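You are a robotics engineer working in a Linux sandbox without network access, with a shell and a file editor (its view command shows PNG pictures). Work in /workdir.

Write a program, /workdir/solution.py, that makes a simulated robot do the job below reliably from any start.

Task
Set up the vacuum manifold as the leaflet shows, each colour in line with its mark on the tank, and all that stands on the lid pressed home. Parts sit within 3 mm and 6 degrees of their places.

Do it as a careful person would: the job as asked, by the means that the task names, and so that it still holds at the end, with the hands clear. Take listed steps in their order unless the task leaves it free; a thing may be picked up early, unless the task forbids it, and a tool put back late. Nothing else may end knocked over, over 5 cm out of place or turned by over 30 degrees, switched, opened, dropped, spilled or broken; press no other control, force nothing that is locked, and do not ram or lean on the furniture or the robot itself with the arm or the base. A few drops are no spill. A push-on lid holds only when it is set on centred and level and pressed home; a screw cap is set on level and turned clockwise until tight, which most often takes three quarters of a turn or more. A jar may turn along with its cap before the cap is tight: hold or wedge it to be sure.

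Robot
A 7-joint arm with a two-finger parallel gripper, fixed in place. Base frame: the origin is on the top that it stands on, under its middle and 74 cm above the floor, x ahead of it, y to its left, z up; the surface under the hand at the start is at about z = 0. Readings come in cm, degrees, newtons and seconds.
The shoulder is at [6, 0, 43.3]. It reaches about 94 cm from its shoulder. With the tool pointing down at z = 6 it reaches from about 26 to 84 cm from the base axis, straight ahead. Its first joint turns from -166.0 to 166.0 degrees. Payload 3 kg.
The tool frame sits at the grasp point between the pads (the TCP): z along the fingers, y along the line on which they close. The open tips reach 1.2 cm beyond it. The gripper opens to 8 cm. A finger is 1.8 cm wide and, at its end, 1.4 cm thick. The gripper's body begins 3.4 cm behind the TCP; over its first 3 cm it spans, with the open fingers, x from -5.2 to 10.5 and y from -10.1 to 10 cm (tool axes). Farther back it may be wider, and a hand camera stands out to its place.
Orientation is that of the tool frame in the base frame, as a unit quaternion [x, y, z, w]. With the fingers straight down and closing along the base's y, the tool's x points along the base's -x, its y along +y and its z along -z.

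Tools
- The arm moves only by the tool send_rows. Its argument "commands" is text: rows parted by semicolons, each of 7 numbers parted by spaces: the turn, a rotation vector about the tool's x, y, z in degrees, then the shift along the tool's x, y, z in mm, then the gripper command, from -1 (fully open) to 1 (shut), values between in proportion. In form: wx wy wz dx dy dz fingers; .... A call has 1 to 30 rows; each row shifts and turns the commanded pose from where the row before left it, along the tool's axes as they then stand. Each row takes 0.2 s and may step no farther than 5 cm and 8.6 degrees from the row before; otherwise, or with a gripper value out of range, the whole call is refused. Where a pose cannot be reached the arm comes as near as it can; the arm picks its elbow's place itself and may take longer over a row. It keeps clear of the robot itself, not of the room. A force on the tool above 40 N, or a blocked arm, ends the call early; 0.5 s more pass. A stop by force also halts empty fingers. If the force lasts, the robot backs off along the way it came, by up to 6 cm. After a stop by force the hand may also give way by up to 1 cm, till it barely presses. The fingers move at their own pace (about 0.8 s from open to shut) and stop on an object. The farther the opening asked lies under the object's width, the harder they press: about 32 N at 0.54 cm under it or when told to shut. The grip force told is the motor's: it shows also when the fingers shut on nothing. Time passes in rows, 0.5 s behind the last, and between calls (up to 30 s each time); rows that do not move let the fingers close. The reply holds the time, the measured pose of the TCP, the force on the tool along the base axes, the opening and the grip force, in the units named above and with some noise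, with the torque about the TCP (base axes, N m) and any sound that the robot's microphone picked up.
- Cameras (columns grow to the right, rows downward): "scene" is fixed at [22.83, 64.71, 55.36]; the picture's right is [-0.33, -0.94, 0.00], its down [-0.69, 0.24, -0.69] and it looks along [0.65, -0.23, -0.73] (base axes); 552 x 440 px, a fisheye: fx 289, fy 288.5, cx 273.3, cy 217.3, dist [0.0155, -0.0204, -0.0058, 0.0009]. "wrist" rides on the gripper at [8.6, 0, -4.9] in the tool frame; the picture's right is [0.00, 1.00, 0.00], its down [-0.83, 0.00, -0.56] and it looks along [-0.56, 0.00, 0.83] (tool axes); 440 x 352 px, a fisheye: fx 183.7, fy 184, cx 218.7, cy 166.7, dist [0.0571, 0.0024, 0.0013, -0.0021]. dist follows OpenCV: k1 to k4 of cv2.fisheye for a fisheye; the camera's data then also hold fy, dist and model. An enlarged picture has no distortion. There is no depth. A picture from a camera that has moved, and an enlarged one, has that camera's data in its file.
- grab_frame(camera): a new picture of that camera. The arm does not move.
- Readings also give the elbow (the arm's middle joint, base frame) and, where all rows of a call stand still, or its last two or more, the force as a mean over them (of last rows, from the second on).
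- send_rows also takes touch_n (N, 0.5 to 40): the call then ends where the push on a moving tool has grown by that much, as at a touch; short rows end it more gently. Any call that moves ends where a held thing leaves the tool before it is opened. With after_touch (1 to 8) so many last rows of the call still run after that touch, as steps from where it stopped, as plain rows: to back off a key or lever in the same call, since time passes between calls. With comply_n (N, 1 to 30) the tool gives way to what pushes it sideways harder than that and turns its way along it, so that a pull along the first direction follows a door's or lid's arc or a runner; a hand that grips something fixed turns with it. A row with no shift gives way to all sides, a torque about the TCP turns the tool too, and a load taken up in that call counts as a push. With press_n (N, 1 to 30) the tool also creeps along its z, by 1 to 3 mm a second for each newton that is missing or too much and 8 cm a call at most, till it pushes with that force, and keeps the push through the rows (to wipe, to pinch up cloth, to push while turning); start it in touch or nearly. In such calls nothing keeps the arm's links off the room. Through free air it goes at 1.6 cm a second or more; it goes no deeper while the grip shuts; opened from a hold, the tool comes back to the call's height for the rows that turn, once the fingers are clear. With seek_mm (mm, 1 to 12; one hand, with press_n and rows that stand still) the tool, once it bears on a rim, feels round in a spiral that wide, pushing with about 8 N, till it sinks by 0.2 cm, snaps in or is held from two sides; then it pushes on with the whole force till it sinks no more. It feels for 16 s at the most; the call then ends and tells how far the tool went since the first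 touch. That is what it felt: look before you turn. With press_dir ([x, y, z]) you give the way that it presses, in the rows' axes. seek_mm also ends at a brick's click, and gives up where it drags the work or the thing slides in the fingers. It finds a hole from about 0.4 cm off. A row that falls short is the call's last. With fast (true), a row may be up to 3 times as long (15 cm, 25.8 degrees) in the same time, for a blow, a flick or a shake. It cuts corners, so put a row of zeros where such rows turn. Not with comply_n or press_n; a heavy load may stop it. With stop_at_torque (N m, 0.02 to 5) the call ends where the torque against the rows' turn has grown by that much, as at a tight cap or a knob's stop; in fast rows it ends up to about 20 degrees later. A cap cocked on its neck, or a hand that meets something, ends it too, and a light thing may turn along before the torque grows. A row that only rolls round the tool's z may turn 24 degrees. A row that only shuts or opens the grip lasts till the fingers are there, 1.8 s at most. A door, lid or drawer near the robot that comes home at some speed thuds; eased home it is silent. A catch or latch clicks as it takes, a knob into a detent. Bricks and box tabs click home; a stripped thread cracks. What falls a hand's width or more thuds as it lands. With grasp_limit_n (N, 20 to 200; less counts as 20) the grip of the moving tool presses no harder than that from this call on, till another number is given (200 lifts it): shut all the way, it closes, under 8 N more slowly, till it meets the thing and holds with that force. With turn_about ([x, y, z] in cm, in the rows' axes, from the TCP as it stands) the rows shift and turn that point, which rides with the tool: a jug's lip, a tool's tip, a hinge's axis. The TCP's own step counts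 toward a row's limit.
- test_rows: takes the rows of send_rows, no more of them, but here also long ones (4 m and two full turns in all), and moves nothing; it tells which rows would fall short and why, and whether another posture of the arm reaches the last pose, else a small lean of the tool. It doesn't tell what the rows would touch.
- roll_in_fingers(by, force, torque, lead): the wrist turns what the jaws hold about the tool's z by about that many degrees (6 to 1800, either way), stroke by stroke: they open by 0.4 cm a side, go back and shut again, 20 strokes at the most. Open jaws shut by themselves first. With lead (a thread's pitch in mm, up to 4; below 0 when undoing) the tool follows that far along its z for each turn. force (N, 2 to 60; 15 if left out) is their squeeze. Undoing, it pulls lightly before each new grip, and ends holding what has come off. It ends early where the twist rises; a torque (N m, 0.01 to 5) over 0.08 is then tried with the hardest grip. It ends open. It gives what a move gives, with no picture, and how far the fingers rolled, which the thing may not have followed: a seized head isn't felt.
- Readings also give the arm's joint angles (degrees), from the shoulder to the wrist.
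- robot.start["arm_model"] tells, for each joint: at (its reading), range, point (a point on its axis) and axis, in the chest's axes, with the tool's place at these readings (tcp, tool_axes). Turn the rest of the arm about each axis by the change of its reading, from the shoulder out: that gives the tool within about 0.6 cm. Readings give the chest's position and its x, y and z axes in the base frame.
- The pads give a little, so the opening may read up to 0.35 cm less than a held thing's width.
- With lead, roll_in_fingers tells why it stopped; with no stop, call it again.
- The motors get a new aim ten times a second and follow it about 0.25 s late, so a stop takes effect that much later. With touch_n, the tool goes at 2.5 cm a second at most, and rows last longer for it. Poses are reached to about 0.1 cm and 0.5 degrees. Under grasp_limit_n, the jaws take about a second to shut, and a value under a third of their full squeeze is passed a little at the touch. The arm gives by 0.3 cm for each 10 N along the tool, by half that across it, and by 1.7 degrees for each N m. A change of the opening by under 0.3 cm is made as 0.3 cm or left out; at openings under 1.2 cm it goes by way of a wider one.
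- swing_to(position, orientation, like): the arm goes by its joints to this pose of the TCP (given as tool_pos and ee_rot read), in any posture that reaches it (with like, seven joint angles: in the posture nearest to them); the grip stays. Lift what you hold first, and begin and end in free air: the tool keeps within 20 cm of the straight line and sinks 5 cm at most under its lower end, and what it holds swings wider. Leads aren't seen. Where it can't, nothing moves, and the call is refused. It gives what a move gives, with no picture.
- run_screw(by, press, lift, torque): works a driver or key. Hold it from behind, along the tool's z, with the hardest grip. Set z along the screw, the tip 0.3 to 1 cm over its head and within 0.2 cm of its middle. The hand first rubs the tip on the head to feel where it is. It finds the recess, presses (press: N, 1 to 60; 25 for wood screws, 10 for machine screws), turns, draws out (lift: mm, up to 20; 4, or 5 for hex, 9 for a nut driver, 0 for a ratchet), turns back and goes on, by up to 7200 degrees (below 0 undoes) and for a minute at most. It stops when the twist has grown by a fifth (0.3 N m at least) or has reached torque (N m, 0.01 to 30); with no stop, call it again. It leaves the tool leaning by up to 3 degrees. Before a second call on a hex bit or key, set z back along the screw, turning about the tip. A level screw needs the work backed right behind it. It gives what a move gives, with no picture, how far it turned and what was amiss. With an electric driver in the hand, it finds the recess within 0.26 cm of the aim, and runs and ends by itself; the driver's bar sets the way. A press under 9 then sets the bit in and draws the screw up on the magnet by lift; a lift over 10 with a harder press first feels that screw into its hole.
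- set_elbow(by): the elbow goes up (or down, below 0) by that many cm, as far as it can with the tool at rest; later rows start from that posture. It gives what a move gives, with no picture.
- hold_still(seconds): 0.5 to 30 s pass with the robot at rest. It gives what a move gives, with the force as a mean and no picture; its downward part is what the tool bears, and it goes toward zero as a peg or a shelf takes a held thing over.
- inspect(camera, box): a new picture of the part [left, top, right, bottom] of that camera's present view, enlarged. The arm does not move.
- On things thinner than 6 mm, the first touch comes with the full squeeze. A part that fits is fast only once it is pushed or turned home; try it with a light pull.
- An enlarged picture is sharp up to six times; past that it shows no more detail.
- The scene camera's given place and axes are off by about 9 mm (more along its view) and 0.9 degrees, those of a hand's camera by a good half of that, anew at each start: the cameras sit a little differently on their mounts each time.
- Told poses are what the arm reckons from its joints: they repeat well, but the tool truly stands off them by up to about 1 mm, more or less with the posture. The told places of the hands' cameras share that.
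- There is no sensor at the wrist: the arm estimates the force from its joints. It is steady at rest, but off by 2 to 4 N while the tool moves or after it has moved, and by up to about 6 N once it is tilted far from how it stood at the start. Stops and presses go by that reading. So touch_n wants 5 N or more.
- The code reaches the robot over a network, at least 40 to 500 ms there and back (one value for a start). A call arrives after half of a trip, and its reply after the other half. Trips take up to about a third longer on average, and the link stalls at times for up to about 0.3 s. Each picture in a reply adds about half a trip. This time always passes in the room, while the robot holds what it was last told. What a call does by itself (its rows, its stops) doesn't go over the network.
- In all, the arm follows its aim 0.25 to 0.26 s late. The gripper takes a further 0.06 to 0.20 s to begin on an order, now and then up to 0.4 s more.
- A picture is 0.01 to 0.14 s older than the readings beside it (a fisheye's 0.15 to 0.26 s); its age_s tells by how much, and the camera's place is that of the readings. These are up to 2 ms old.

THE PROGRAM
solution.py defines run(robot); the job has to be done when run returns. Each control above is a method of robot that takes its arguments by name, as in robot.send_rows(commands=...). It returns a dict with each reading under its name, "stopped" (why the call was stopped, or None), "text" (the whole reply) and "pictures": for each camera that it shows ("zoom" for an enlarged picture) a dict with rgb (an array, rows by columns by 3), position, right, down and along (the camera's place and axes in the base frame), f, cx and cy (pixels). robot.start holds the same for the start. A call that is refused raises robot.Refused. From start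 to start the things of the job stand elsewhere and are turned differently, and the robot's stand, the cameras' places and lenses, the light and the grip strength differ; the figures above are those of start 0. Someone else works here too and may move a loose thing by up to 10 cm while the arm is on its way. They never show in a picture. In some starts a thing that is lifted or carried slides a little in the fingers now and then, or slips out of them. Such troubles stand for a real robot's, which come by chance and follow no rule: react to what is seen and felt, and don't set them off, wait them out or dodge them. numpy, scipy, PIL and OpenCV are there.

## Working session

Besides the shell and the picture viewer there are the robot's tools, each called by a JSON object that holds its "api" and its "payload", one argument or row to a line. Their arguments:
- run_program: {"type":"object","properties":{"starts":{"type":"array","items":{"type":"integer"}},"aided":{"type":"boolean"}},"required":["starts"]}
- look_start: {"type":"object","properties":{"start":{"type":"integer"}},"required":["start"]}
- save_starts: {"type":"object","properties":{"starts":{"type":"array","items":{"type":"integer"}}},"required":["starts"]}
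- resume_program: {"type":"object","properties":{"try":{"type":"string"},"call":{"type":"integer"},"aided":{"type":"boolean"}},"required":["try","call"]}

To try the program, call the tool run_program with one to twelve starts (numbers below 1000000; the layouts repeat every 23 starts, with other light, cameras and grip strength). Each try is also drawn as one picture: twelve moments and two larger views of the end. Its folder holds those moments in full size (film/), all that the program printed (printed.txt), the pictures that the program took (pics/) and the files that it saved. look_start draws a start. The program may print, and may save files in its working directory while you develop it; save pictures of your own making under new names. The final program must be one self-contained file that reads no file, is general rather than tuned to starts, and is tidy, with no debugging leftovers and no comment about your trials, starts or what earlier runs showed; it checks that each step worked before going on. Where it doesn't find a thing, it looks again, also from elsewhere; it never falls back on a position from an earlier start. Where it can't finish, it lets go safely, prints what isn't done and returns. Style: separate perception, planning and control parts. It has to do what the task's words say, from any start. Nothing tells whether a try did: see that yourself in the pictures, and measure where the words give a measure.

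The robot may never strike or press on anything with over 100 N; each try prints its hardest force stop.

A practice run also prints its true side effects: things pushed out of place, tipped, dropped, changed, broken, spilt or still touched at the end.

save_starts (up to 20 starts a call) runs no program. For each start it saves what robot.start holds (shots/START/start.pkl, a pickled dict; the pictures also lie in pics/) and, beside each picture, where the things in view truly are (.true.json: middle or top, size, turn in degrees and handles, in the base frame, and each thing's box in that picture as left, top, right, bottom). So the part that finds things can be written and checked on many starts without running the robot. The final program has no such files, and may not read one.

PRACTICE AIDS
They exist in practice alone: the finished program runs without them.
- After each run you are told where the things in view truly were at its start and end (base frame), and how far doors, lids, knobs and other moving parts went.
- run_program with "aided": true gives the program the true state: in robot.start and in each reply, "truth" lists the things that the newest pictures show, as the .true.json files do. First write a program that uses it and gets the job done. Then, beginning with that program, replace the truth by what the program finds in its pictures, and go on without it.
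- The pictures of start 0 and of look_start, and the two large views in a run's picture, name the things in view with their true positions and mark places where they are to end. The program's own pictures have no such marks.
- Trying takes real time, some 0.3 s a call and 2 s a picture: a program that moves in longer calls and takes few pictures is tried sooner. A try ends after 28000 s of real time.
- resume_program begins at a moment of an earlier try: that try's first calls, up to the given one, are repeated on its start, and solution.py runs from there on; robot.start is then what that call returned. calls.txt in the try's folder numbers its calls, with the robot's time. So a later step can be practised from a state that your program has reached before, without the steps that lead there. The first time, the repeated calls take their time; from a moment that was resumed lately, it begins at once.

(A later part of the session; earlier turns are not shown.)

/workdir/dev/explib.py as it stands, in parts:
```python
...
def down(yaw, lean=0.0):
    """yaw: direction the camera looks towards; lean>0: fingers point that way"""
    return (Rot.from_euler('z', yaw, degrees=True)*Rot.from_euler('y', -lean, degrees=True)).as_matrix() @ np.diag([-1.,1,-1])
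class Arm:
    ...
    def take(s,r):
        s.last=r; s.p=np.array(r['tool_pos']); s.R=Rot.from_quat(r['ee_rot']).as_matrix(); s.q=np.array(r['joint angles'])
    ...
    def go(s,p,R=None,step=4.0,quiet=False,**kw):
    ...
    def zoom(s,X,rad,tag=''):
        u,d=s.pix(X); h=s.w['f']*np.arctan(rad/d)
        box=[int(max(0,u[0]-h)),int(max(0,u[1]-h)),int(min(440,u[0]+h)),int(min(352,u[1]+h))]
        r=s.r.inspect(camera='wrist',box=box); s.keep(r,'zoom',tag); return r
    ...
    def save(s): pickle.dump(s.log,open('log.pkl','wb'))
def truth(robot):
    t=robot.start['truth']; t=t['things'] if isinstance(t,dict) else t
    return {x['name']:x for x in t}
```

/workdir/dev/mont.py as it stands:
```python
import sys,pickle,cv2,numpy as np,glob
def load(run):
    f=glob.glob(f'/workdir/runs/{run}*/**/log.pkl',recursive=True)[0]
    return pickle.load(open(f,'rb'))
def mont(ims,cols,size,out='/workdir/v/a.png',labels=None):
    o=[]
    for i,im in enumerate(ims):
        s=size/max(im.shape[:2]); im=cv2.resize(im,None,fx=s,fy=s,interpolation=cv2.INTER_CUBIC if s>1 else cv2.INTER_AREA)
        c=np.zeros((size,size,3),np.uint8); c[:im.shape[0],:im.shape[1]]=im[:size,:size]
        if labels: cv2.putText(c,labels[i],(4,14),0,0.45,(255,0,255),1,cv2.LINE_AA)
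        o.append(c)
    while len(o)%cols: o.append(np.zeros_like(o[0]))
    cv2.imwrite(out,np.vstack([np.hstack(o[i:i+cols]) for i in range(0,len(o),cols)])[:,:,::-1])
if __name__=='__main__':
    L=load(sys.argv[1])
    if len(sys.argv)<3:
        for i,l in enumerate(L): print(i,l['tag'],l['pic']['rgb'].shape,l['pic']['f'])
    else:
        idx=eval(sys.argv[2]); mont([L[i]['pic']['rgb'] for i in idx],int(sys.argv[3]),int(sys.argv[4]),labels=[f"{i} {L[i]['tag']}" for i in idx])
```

View /workdir/v/a.png

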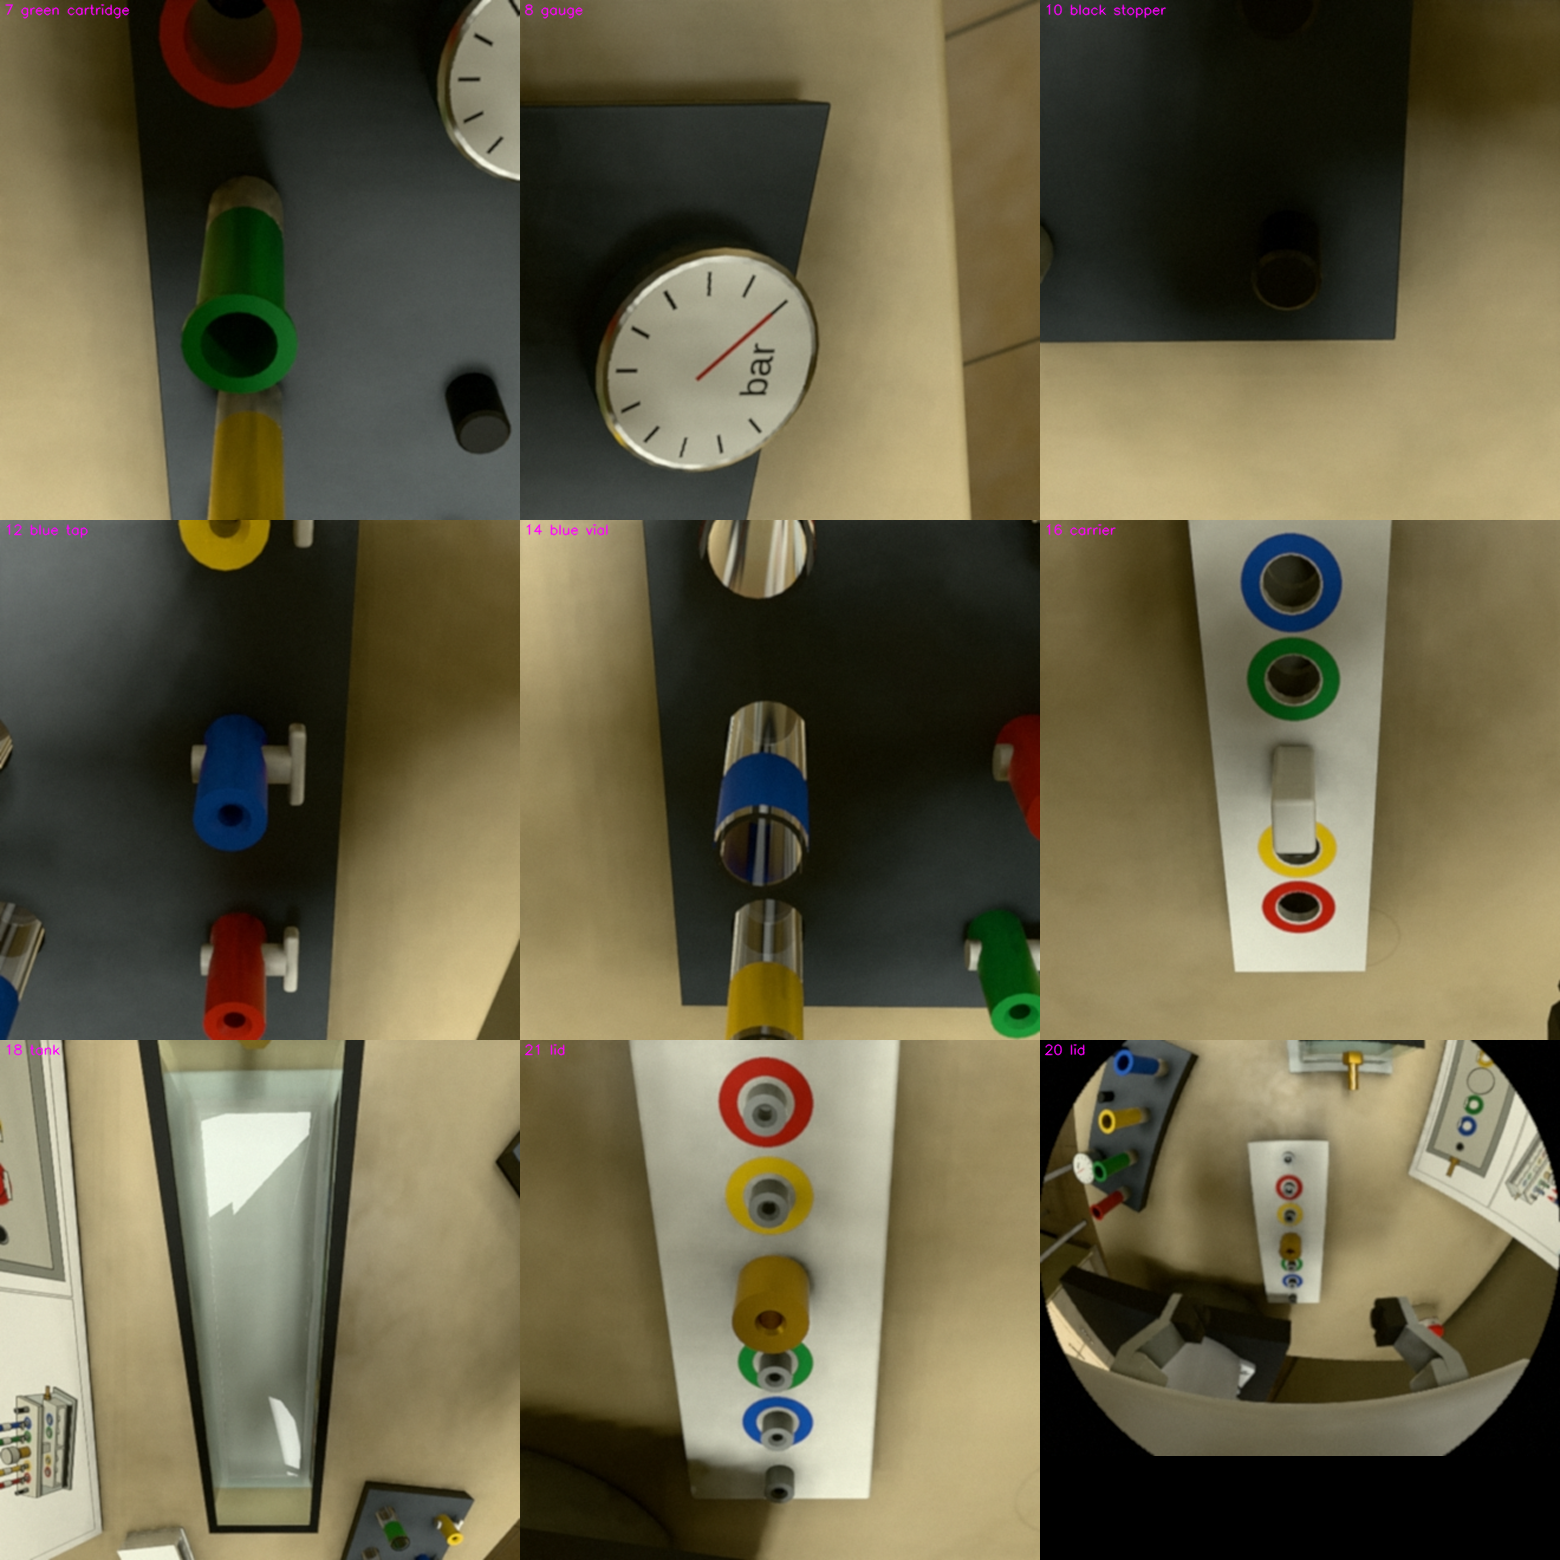

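```bash
cd /workdir; cat > dev/lay.py <<'E'
import json,pickle,numpy as np,sys
sys.path.insert(0,'/workdir/dev')
from mont import load
np.set_printoptions(precision=1,suppress=True,linewidth=200)
L=load('004')
def bp(pic,u,v,z,s=1):
    d=pic['right']*(u*s-pic['cx'])/pic['f']+pic['down']*(v*s-pic['cy'])/pic['f']+pic['along']
    return pic['position']+d*(z-pic['position'][2])/d[2]
for u,v in [(1383,960),(1214,705),(1470,628)]: print(bp(L[5]['pic'],u-1040,v-520,10,552/520))
for z in (4,5,6,7): print(bp(L[5]['pic'],1383-1040,1012-520,z,552/520))
for i in range(23):
    t={}
    for c in ('scene','wrist'):
        for x in json.load(open(f'/workdir/shots/{i}/pics/000_{c}.true.json'))['things']: t[x['name']]=x
    P=lambda n: np.array(t[n]['centre'][:2])
    S=np.array([6,0])
    def pol(n):
        d=P(n)-S; az=np.degrees(np.arctan2(d[1],d[0])); return '%4.1f %4.0f'%(np.hypot(*d),(t[n]['yaw']+180-az+180)%360-180)
    def rel(n,ref):
        if n not in t: return None
        a=np.radians(t[ref]['yaw']); d=P(n)-P(ref); return np.array([d@[np.cos(a),np.sin(a)],d@[-np.sin(a),np.cos(a)]])
    print('%2d'%i,'lid',pol('manifold lid'),'| tank',pol('manifold tank'),'| car',pol('vial carrier'),'| redc',pol('red cartridge'),P('red cartridge'),'| yv',pol('yellow vial'),'|',[int(round(rel(c+' vial','red vial')[0])) for c in ('yellow','green','blue')],[int(round(rel(c+' cartridge','red cartridge')[0])) for c in ('yellow','green','blue')],rel('red tap','red vial'),rel('black stopper','red cartridge'),rel('vacuum gauge','red cartridge'), t.get('vacuum gauge',{}).get('size',''),t.get('vacuum gauge',{}).get('foot_top_z',''))
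E
python3 dev/lay.py
```

```text
[14.  23.4 10. ]
[15.5 -6.3 10. ]
[-19.2 -10.1  10. ]
[12.7 21.5  4. ]
[13.2 22.3  5. ]
[13.7 23.1  6. ]
[14.3 23.9  7. ]
 0 lid 26.4   26 | tank 50.7   38 | car 80.8   20 | redc 22.9   28 [28.3 -5.2] | yv 70.7  -17 | [-10, 5, -5] [-10, -5, -15] [-5.  -5.8] [-14.9  -5.5] None  
 1 lid 24.3   43 | tank 50.0    6 | car 81.4    2 | redc 31.9  -23 [ 32.7 -17.5] | yv 72.7  -17 | [-10, 5, -5] [-10, -5, -15] [-5.  -5.7] [-15.   -5.6] None  
 2 lid 23.0   49 | tank 47.0   17 | car 73.9  -15 | redc 20.4  -20 [26.4  1.1] | yv 72.1    9 | [-10, 5, -5] [-10, -5, -15] [-5.  -5.8] [-15.   -5.6] None  
 3 lid 20.5   45 | tank 48.2   26 | car 79.4   31 | redc 22.8  -48 [26.2 10.5] | yv 74.7    3 | [-10, 5, -5] [-10, -5, -15] [-5.1 -5.8] [-14.9  -5.6] None  
 4 lid 24.2   41 | tank 50.7   20 | car 79.0    9 | redc 24.1    7 [23.6 16.5] | yv 75.8  -25 | [-10, 5, -5] [-10, -5, -15] [-5.  -5.9] [-15.   -5.5] None  
 5 lid 24.4   50 | tank 51.1    2 | car 78.7   15 | redc 27.9   -4 [24.1 21.2] | yv 84.5  -11 | [-10, 5, -5] [-10, -5, -15] [-5.  -5.7] [-15.1  -5.4] None  
 6 lid 29.5   57 | tank 52.1   18 | car 81.4   -3 | redc 21.5   20 [27.3 -3.1] | yv 74.9   10 | [-10, 5, -5] [-10, -5, -15] [-5.  -5.8] [-15.   -5.6] None  
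 7 lid 24.1   82 | tank 49.6    4 | car 79.6   56 | redc 22.9   21 [28.4 -4.7] | yv 74.1   14 | [-10, 5, -5] [-10, -5, -15] [-5.  -5.8] [-15.   -5.6] None  
 8 lid 29.5   54 | tank 54.2   25 | car 78.4   -4 | redc 23.9   21 [ 13.3 -22.8] | yv 73.8  -10 | [-10, 5, -5] [-10, -5, -15] [-4.9 -5.8] [-14.9  -5.5] None  
 9 lid 20.8   23 | tank 46.2   15 | car 76.3  -16 | redc 26.0  -42 [30. 10.] | yv 72.2   -5 | [-10, 5, -5] [-10, -5, -15] [-4.9 -5.9] [-15.1  -5.4] None  
10 lid 22.8   29 | tank 51.7    6 | car 81.6    2 | redc 23.3  -13 [19.9 18.7] | yv 66.8  -14 | [-10, 5, -5] [-10, -5, -15] [-5.  -5.7] [-10.   -5.6] None  
11 lid 21.2   27 | tank 47.6    7 | car 76.1   -2 | redc 24.4  -37 [29.  8.] | yv 69.6  -20 | [-10, 5, -5] [-10, -5, -15] [-5.  -5.8] [-15.   -5.6] None  
12 lid 27.5   32 | tank 52.5    9 | car 79.6   44 | redc 24.0   20 [ 15.8 -21.9] | yv 67.2    7 | [-10, 5, -5] [-10, -5, -15] [-5.  -5.8] [-10.   -5.6] None  
13 lid 23.5   35 | tank 49.0   16 | car 78.8   15 | redc 23.9  -11 [22.5 17.3] | yv 70.7  -10 | [-10, 5, -5] [-10, -5, -15] [-5.  -5.8] [-15.   -5.5] None  
14 lid 25.6   59 | tank 49.6    6 | car 76.9    6 | redc 22.6  -16 [ 24.4 -13.1] | yv 83.9   12 | [-10, 5, -5] [-10, -5, -15] [-5.  -5.9] None [-1.5 -5.5] [4.0, 4.0, 3.7] [0.7, 4.4]
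15 lid 25.7   56 | tank 54.1    7 | car 82.0   34 | redc 32.1   18 [ 7.  32.1] | yv 73.2   22 | [-10, 5, -5] [-10, -5, -15] [-5.  -5.8] [-15.1  -5.5] None  
16 lid 23.1   -7 | tank 50.6    2 | car 80.1    5 | redc 27.5  -46 [33.  -5.4] | yv 81.4  -21 | [-10, 5, -5] [-10, -5, -15] [-5.  -5.8] [-15.1  -5.4] None  
17 lid 25.0   56 | tank 49.0   22 | car 76.8   -7 | redc 29.7   29 [35.3 -4.7] | yv 78.6   22 | [-10, 5, -5] [-10, -5, -15] [-5.1 -5.8] [-15.   -5.6] None  
18 lid 23.9   16 | tank 50.4   -2 | car 81.5   -2 | redc 33.9  -61 [38.8 -8.5] | yv 72.4   -4 | [-10, 5, -5] [-10, -5, -15] [-5.  -5.8] [-15.1  -5.4] None  
19 lid 19.0  -14 | tank 47.8   -3 | car 78.9   -8 | redc 25.8  -37 [31.4 -4.6] | yv 81.7    4 | [-10, 5, -5] [-10, -5, -15] [-5.  -5.8] [-9.9 -5.5] None  
20 lid 20.7   23 | tank 49.5    1 | car 80.5   23 | redc 25.2  -20 [29.4 -9.3] | yv 80.0   -5 | [-10, 5, -5] [-10, -5, -15] [-5.  -5.8] [-15.   -5.6] None  
21 lid 21.8   45 | tank 49.8   -4 | car 77.1   -4 | redc 29.7  -53 [13.3 28.8] | yv 76.7  -32 | [-10, 5, -5] [-10, -5, -15] [-5.1 -5.8] [-15.   -5.5] None  
22 lid 22.2   25 | tank 48.5   13 | car 77.1   -5 | redc 24.5  -34 [30.3 -3.3] | yv 84.9   20 | [-10, 5, -5] [-10, -5, -15] [-5.  -5.7] [-15.   -5.4] None  
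```

```bash
cd /workdir; cat >> dev/explib.py <<'E'
class Kin:
    def __init__(s,start):
        m=start['arm_model']; c=np.array(start['chest position']); s.at=np.array(m['at']); s.rng=np.array(m['range'])
        s.pt=np.array(m['point'])+c; s.ax=np.array(m['axis']); s.ax/=np.linalg.norm(s.ax,axis=1)[:,None]
        s.tcp=np.array(m['tcp'])+c; s.R0=np.array(m['tool_axes']).T
    def fk(s,q):
        R=np.eye(3); t=np.zeros(3); P=[];A=[]
        for i in range(7):
            P.append(R@s.pt[i]+t); A.append(R@s.ax[i])
            Q=cv2.Rodrigues(s.ax[i]*np.radians(q[i]-s.at[i]))[0]; t=R@(s.pt[i]-Q@s.pt[i])+t; R=R@Q
        p=R@s.tcp+t; P=np.array(P);A=np.array(A)
        return p,R@s.R0,np.vstack([np.cross(A,p-P).T,A.T*20])
    def ik(s,p,R):
        az=np.degrees(np.arctan2(p[1],p[0]-6)); d=np.degrees(np.arctan2(-R[1,0],-R[0,0])); r=np.hypot(p[1],p[0]-6)
        q7=(az-d+225)%360-225
        q=np.array([az,(r-38)*1.2,0,190-1.3*r,0,35+0.3*r,q7]); free=[0,1,3,4,5,6]
        for k in range(60):
            pp,RR,J=s.fk(q); e=np.r_[p-pp,20*cv2.Rodrigues(R@RR.T)[0].ravel()]
            if np.linalg.norm(e)<0.01: break
            J=J[:,free]; dq=np.degrees(np.linalg.solve(J.T@J+0.5*np.eye(6),J.T@e)); dq*=min(1,15/np.abs(dq).max())
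            q[free]+=dq; q=np.clip(q,s.rng[:,0],s.rng[:,1])
        return q,np.linalg.norm(e)
def swing(a,K,p,R):
    q,e=K.ik(np.array(p,float),R)
    try:
        r=a.r.swing_to(position=[float(x) for x in p],orientation=[float(x) for x in Rot.from_matrix(R).as_quat()],like=[float(x) for x in q])
    except a.r.Refused as ex:
        print('REFUSED',np.array(p),q,e,ex); return False
    a.take(r); a.cp,a.cR=np.array(p,float),R
    print('swing',np.array(p),'err',a.p-p,'q',a.q,'ik',q,round(e,2),r['stopped'])
    r=a.r.send_rows(commands='0 0 0 0 0 0 %.4f'%a.g); a.take(r)
    return True
def campose(a,X,yaw,dist,elev,lean=0):
    """tool pose that puts the camera dist from X, looking at it towards yaw, elev below level"""
    R=down(yaw,lean); y=np.radians(yaw); e=np.radians(elev)
    cam=np.array(X,float)-dist*np.array([np.cos(y)*np.cos(e),np.sin(y)*np.cos(e),-np.sin(e)])
    return cam-R@a.pc,R
E
cat > dev/e2.py <<'E'
def run(robot):
    a=Arm(robot); T=truth(robot); K=Kin(robot.start)
    C=lambda n: np.array(T[n]['centre']); Y=lambda n:T[n]['yaw']+180
    def view(tag,X,yaw,dist,elev,rad,lean=0):
        p,R=campose(a,X,yaw,dist,elev,lean)
        q,e=K.ik(p,R)
        if e>0.1: print('no ik',tag,p,yaw,q,e); return
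        if swing(a,K,p,R): a.zoom(X,rad,tag)
    def loc(n,d):
        y=np.radians(T[n]['yaw']); return C(n)*[1,1,0]+np.array([d[0]*np.cos(y)-d[1]*np.sin(y),d[0]*np.sin(y)+d[1]*np.cos(y),d[2]])
    try:
        a.go(a.p+[0,0,4])
        n='manifold tank'; X=loc(n,[-1,0,6])
        for dy,el in [(0,90),(-60,80),(-90,60),(-130,70),(90,90)]: view('tank',X,Y(n)+dy,28,el,15)
        view('tank',X,Y(n)-90,32,40,15,25)
        n='vial carrier'; X=loc(n,[0,0,4])
        for dy,el in [(0,75),(-60,80),(-90,60),(60,75)]: view('carrier',X,Y(n)+dy,24,el,12)
        view('carrier',X,Y(n)-60,30,38,12,20)
        n='red vial'; X=loc(n,[-2.5,-2.9,3])
        for dy,el in [(0,85),(-60,80),(-90,55),(90,55),(0,50)]: view('trayA',X,Y(n)+dy,26,el,13)
        n='red cartridge'; X=loc(n,[-7.5,-2.8,3])
        for dy,el in [(180,75),(-90,70),(-130,55),(130,55),(180,45)]: view('trayB',X,Y(n)+dy,28,el,13)
        n='manifold lid'; X=loc(n,[0,0,2])
        for dy,el in [(180,65),(140,70),(-130,70),(110,55),(160,45)]: view('lid',X,Y(n)+dy,24,el,12)
        view('plate',[15,-10,8],160,30,45,14)
        view('plate',[15,10,8],180,30,45,16)
        view('plate',[15,23,8],-150,30,50,14)
    finally: a.save()
E
cat dev/explib.py dev/e2.py > solution.py
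```

```text
(no output)
```

{"api": "run_program", "payload": {
  "starts": [2],
  "aided": true
}}

```text
start 2: the program ran to its end; ended at 86 s after 61 calls; force stops 0; side effects: none; picture: runs/005_start2/film.png
truly, at the start (base frame, cm): manifold tank middle [51.0, -13.7, 4.3], turned 180.0 degrees; vial carrier middle [78.5, -14.5, 3.2], turned 154.0 degrees; manifold lid middle [19.6, -18.5, 1.9], turned 175.0 degrees; red vial middle [68.2, -1.6, 3.3], turned -171.0 degrees; yellow vial middle [78.1, 0.0, 3.3], turned -171.0 degrees; green vial middle [63.3, -2.4, 3.3], turned -171.0 degrees; blue vial middle [73.2, -0.8, 3.3], turned -171.0 degrees; red tap middle [72.2, 4.9, 2.9], turned -171.0 degrees; red cartridge middle [26.4, 1.1, 4.3], turned 163.0 degrees; yellow tap middle [62.4, 3.3, 2.9], turned -171.0 degrees; yellow cartridge middle [36.0, -1.8, 4.3], turned 163.0 degrees; green tap middle [77.2, 5.7, 2.9], turned -171.0 degrees; green cartridge middle [31.2, -0.4, 4.3], turned 163.0 degrees; blue tap middle [67.3, 4.1, 2.9], turned -171.0 degrees; blue cartridge middle [40.8, -3.2, 4.3], turned 163.0 degrees; black stopper middle [42.4, 2.1, 2.3], turned 163.0 degrees
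truly, at the end (base frame, cm): manifold tank middle [45.7, -15.2, 4.3], turned -180.0 degrees; vial carrier middle [78.5, -14.5, 3.2], turned 154.0 degrees; manifold lid middle [19.6, -18.5, 1.9], turned 175.0 degrees; red vial middle [68.2, -1.6, 3.3], turned -171.0 degrees; yellow vial middle [78.1, 0.0, 3.3], turned -171.0 degrees; green vial middle [63.3, -2.4, 3.3], turned -171.0 degrees; blue vial middle [73.2, -0.8, 3.3], turned -171.0 degrees; red tap middle [72.2, 4.9, 2.9], turned -171.0 degrees; red cartridge middle [26.4, 1.1, 4.3], turned 163.0 degrees; yellow tap middle [62.4, 3.3, 2.9], turned -171.0 degrees; yellow cartridge middle [36.0, -1.8, 4.3], turned 163.0 degrees; green tap middle [77.2, 5.7, 2.9], turned -171.0 degrees; green cartridge middle [31.2, -0.4, 4.3], turned 163.0 degrees; blue tap middle [67.3, 4.1, 2.9], turned -171.0 degrees; blue cartridge middle [40.8, -3.2, 4.3], turned 163.0 degrees; black stopper middle [42.4, 2.1, 2.3], turned 163.0 degrees
.01] q [ 2.1 39.8  0.  89.1  0.  50.9 -6.9] ik [ 2.14 39.92  0.   88.79 -0.01 51.29 -6.86] 0.0 None
swing [72.77 -1.56 23.68] err [ 0.05 -0.05 -0.01] q [-0.6 34.  -0.8 99.6  0.5 46.3 49.5] ik [-1.32 33.94  0.   99.72 -0.01 46.34 49.68] 0.0 None
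swing [69.19  7.86 19.37] err [ 0.01  0.01 -0.05] q [  8.6  33.9  -1.6 107.6   1.   38.4  87.8] ik [  7.11  33.87   0.   107.54  -0.01  38.58  88.11] 0.0 None
swing [71.24 -4.55 19.37] err [ 0.01 -0.02 -0.04] q [  -5.6   36.4    1.8  103.    -1.6   40.7 -101.9] ik [  -3.97   36.29    0.    103.18   -0.01   40.53 -102.97] 0.0 None
swing [62.23  0.35 17.99] err [0.02 0.02 0.02] q [  0.4  26.1   0.  124.3  -0.1  29.5  -8.3] ik [  0.38  26.12   0.   124.37  -0.01  29.51  -8.62] 0.0 None
no ik trayB [33.09  2.03 25.12] 523.0 [   4.33  -29.6     0.    174.      0.     30.6  -158.68] 5.5989725139692395
no ik trayB [34.63  2.51 24.38] 253.0 [  5.06 -23.21   0.   174.     0.    26.99 112.05] 2.4986696278705534
swing [40.61  5.67 21.01] err [-0.07  0.02 -0.02] q [   6.4   -4.     3.1  165.4    0.8   18.3 -204.1] ik [   9.34   -3.93    0.    165.12   -0.     18.81 -203.66] 0.0 None
swing [37.34 -5.25 21.01] err [-0.01 -0.01  0.  ] q [ -11.7   -8.6    2.6  170.9    1.    17.8 -122.9] ik [  -9.47   -8.61    0.    170.92    0.     17.68 -122.48] 0.01 None
swing [45.09 -1.64 17.87] err [0.01 0.04 0.  ] q [  -7.2    7.7    4.3  157.3   -2.    15.1 -164.2] ik [  -2.38    7.67    0.    157.31   -0.     15.02 -165.38] 0.0 None
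no ik lid [ 21.12 -18.59  18.82] 535.0 [-52.03 -19.21   0.   174.    -8.16  14.42 119.  ] 14.760395509576812
no ik lid [ 19.34 -18.18  19.62] 495.0 [ -53.72  -34.36    0.    174.      0.01   23.79 -188.73] 18.698278437580797
no ik lid [ 19.28 -18.76  19.62] 225.0 [-54.7  -30.09   0.   174.     0.01  21.15  80.29] 16.88223694822777
no ik lid [ 20.97 -23.46  16.73] 465.0 [ -57.44   -1.21    0.    174.      0.01    4.75 -162.46] 2.776850906921256
swing [ 27.19 -21.99  14.04] err [-0.01  0.   -0.03] q [ -47.4    9.6    1.3  170.4    0.5    0.  -201.7] ik [ -46.05    9.48    0.    170.35    0.      0.17 -201.06] 0.01 None
no ik plate [ 26.85 -14.27  24.28] 160 [ -34.36  -34.64    0.    174.      0.     31.51 -194.37] 10.213299793499214
no ik plate [27.59 10.04 24.28] 180 [  25.    -42.64    0.    174.      0.     36.1  -155.01] 13.930412093425126
swing [24.21 28.37 26.05] err [-0.05  0.   -0.01] q [  57.3  -17.1    0.1  167.2    0.1   29.8 -152.5] ik [  57.33  -17.04    0.    167.14    0.     29.89 -152.67] 0.0 None
```

```bash
cd /workdir; python3 dev/mont.py 005 | tr '\n' ';'; python3 dev/mont.py 005 [0,2,5,6,8,10,11,13,14,17,19,20] 4 440
```

```text
0 tank (440, 440, 3) 311.2;1 tank (440, 440, 3) 311.2;2 tank (440, 440, 3) 375.6;3 tank (440, 440, 3) 346.4;4 tank (440, 440, 3) 311.2;5 carrier (440, 440, 3) 359.9;6 carrier (440, 440, 3) 339.4;7 carrier (440, 440, 3) 405.8;8 carrier (440, 440, 3) 358.6;9 carrier (440, 440, 3) 529.3;10 trayA (440, 440, 3) 333.1;11 trayA (440, 440, 3) 335.8;12 trayA (440, 440, 3) 417.9;13 trayA (440, 440, 3) 417.0;14 trayA (440, 440, 3) 402.2;15 trayB (440, 440, 3) 450.4;16 trayB (440, 440, 3) 450.0;17 trayB (440, 440, 3) 426.7;18 lid (440, 440, 3) 388.1;19 plate (440, 440, 3) 435.0;Traceback (most recent call last):
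  File "/workdir/dev/mont.py", line 19, in <module>
    idx=eval(sys.argv[2]); mont([L[i]['pic']['rgb'] for i in idx],int(sys.argv[3]),int(sys.argv[4]),labels=[f"{i} {L[i]['tag']}" for i in idx])
                                 ~^^^
IndexError: list index out of range
```

View /workdir/v/a.png

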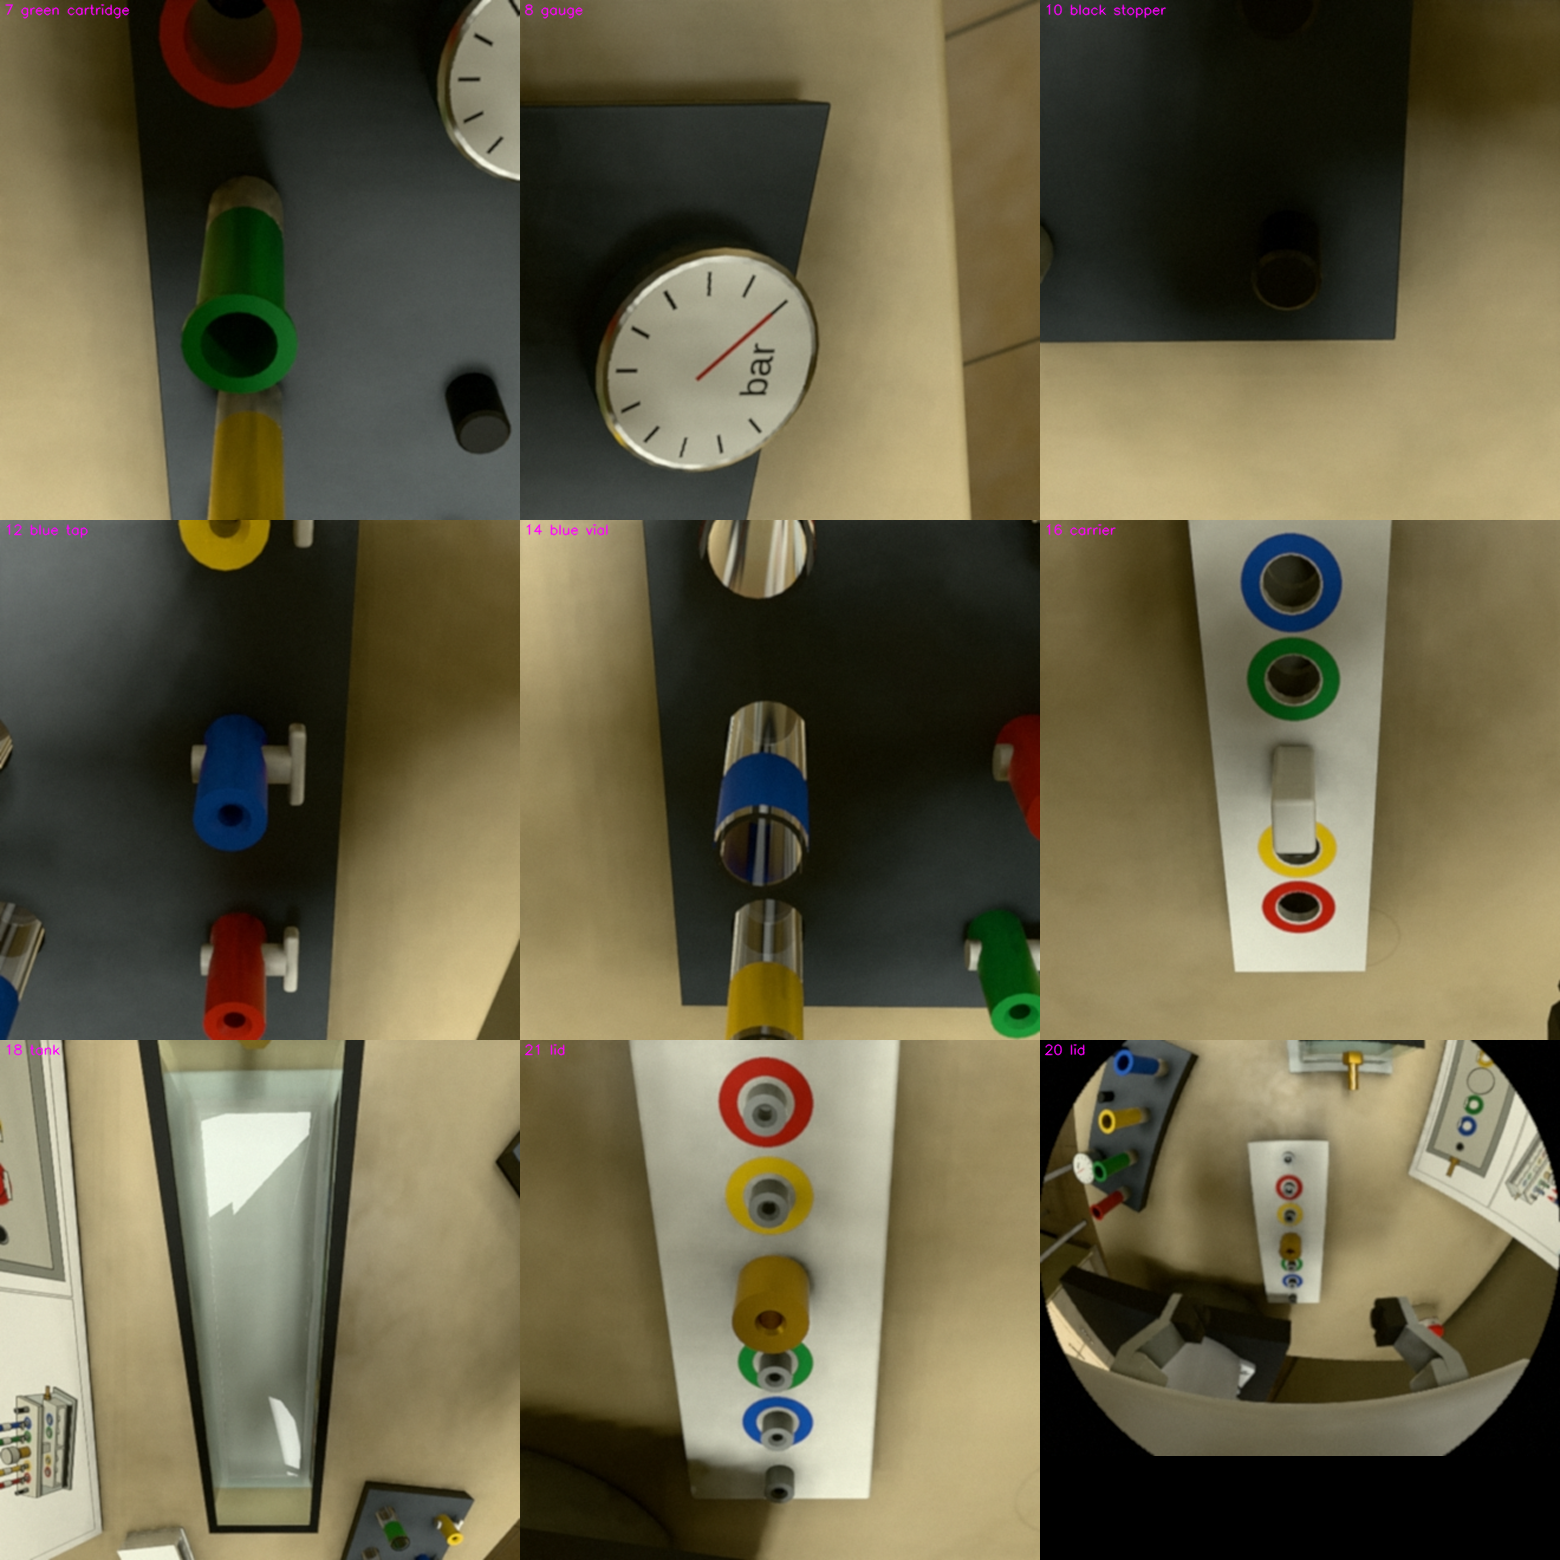

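```bash
cd /workdir; python3 dev/mont.py 005 [0,2,4,7,9,10,12,13,15,17,18,19] 4 440
```

```text
(no output)
```

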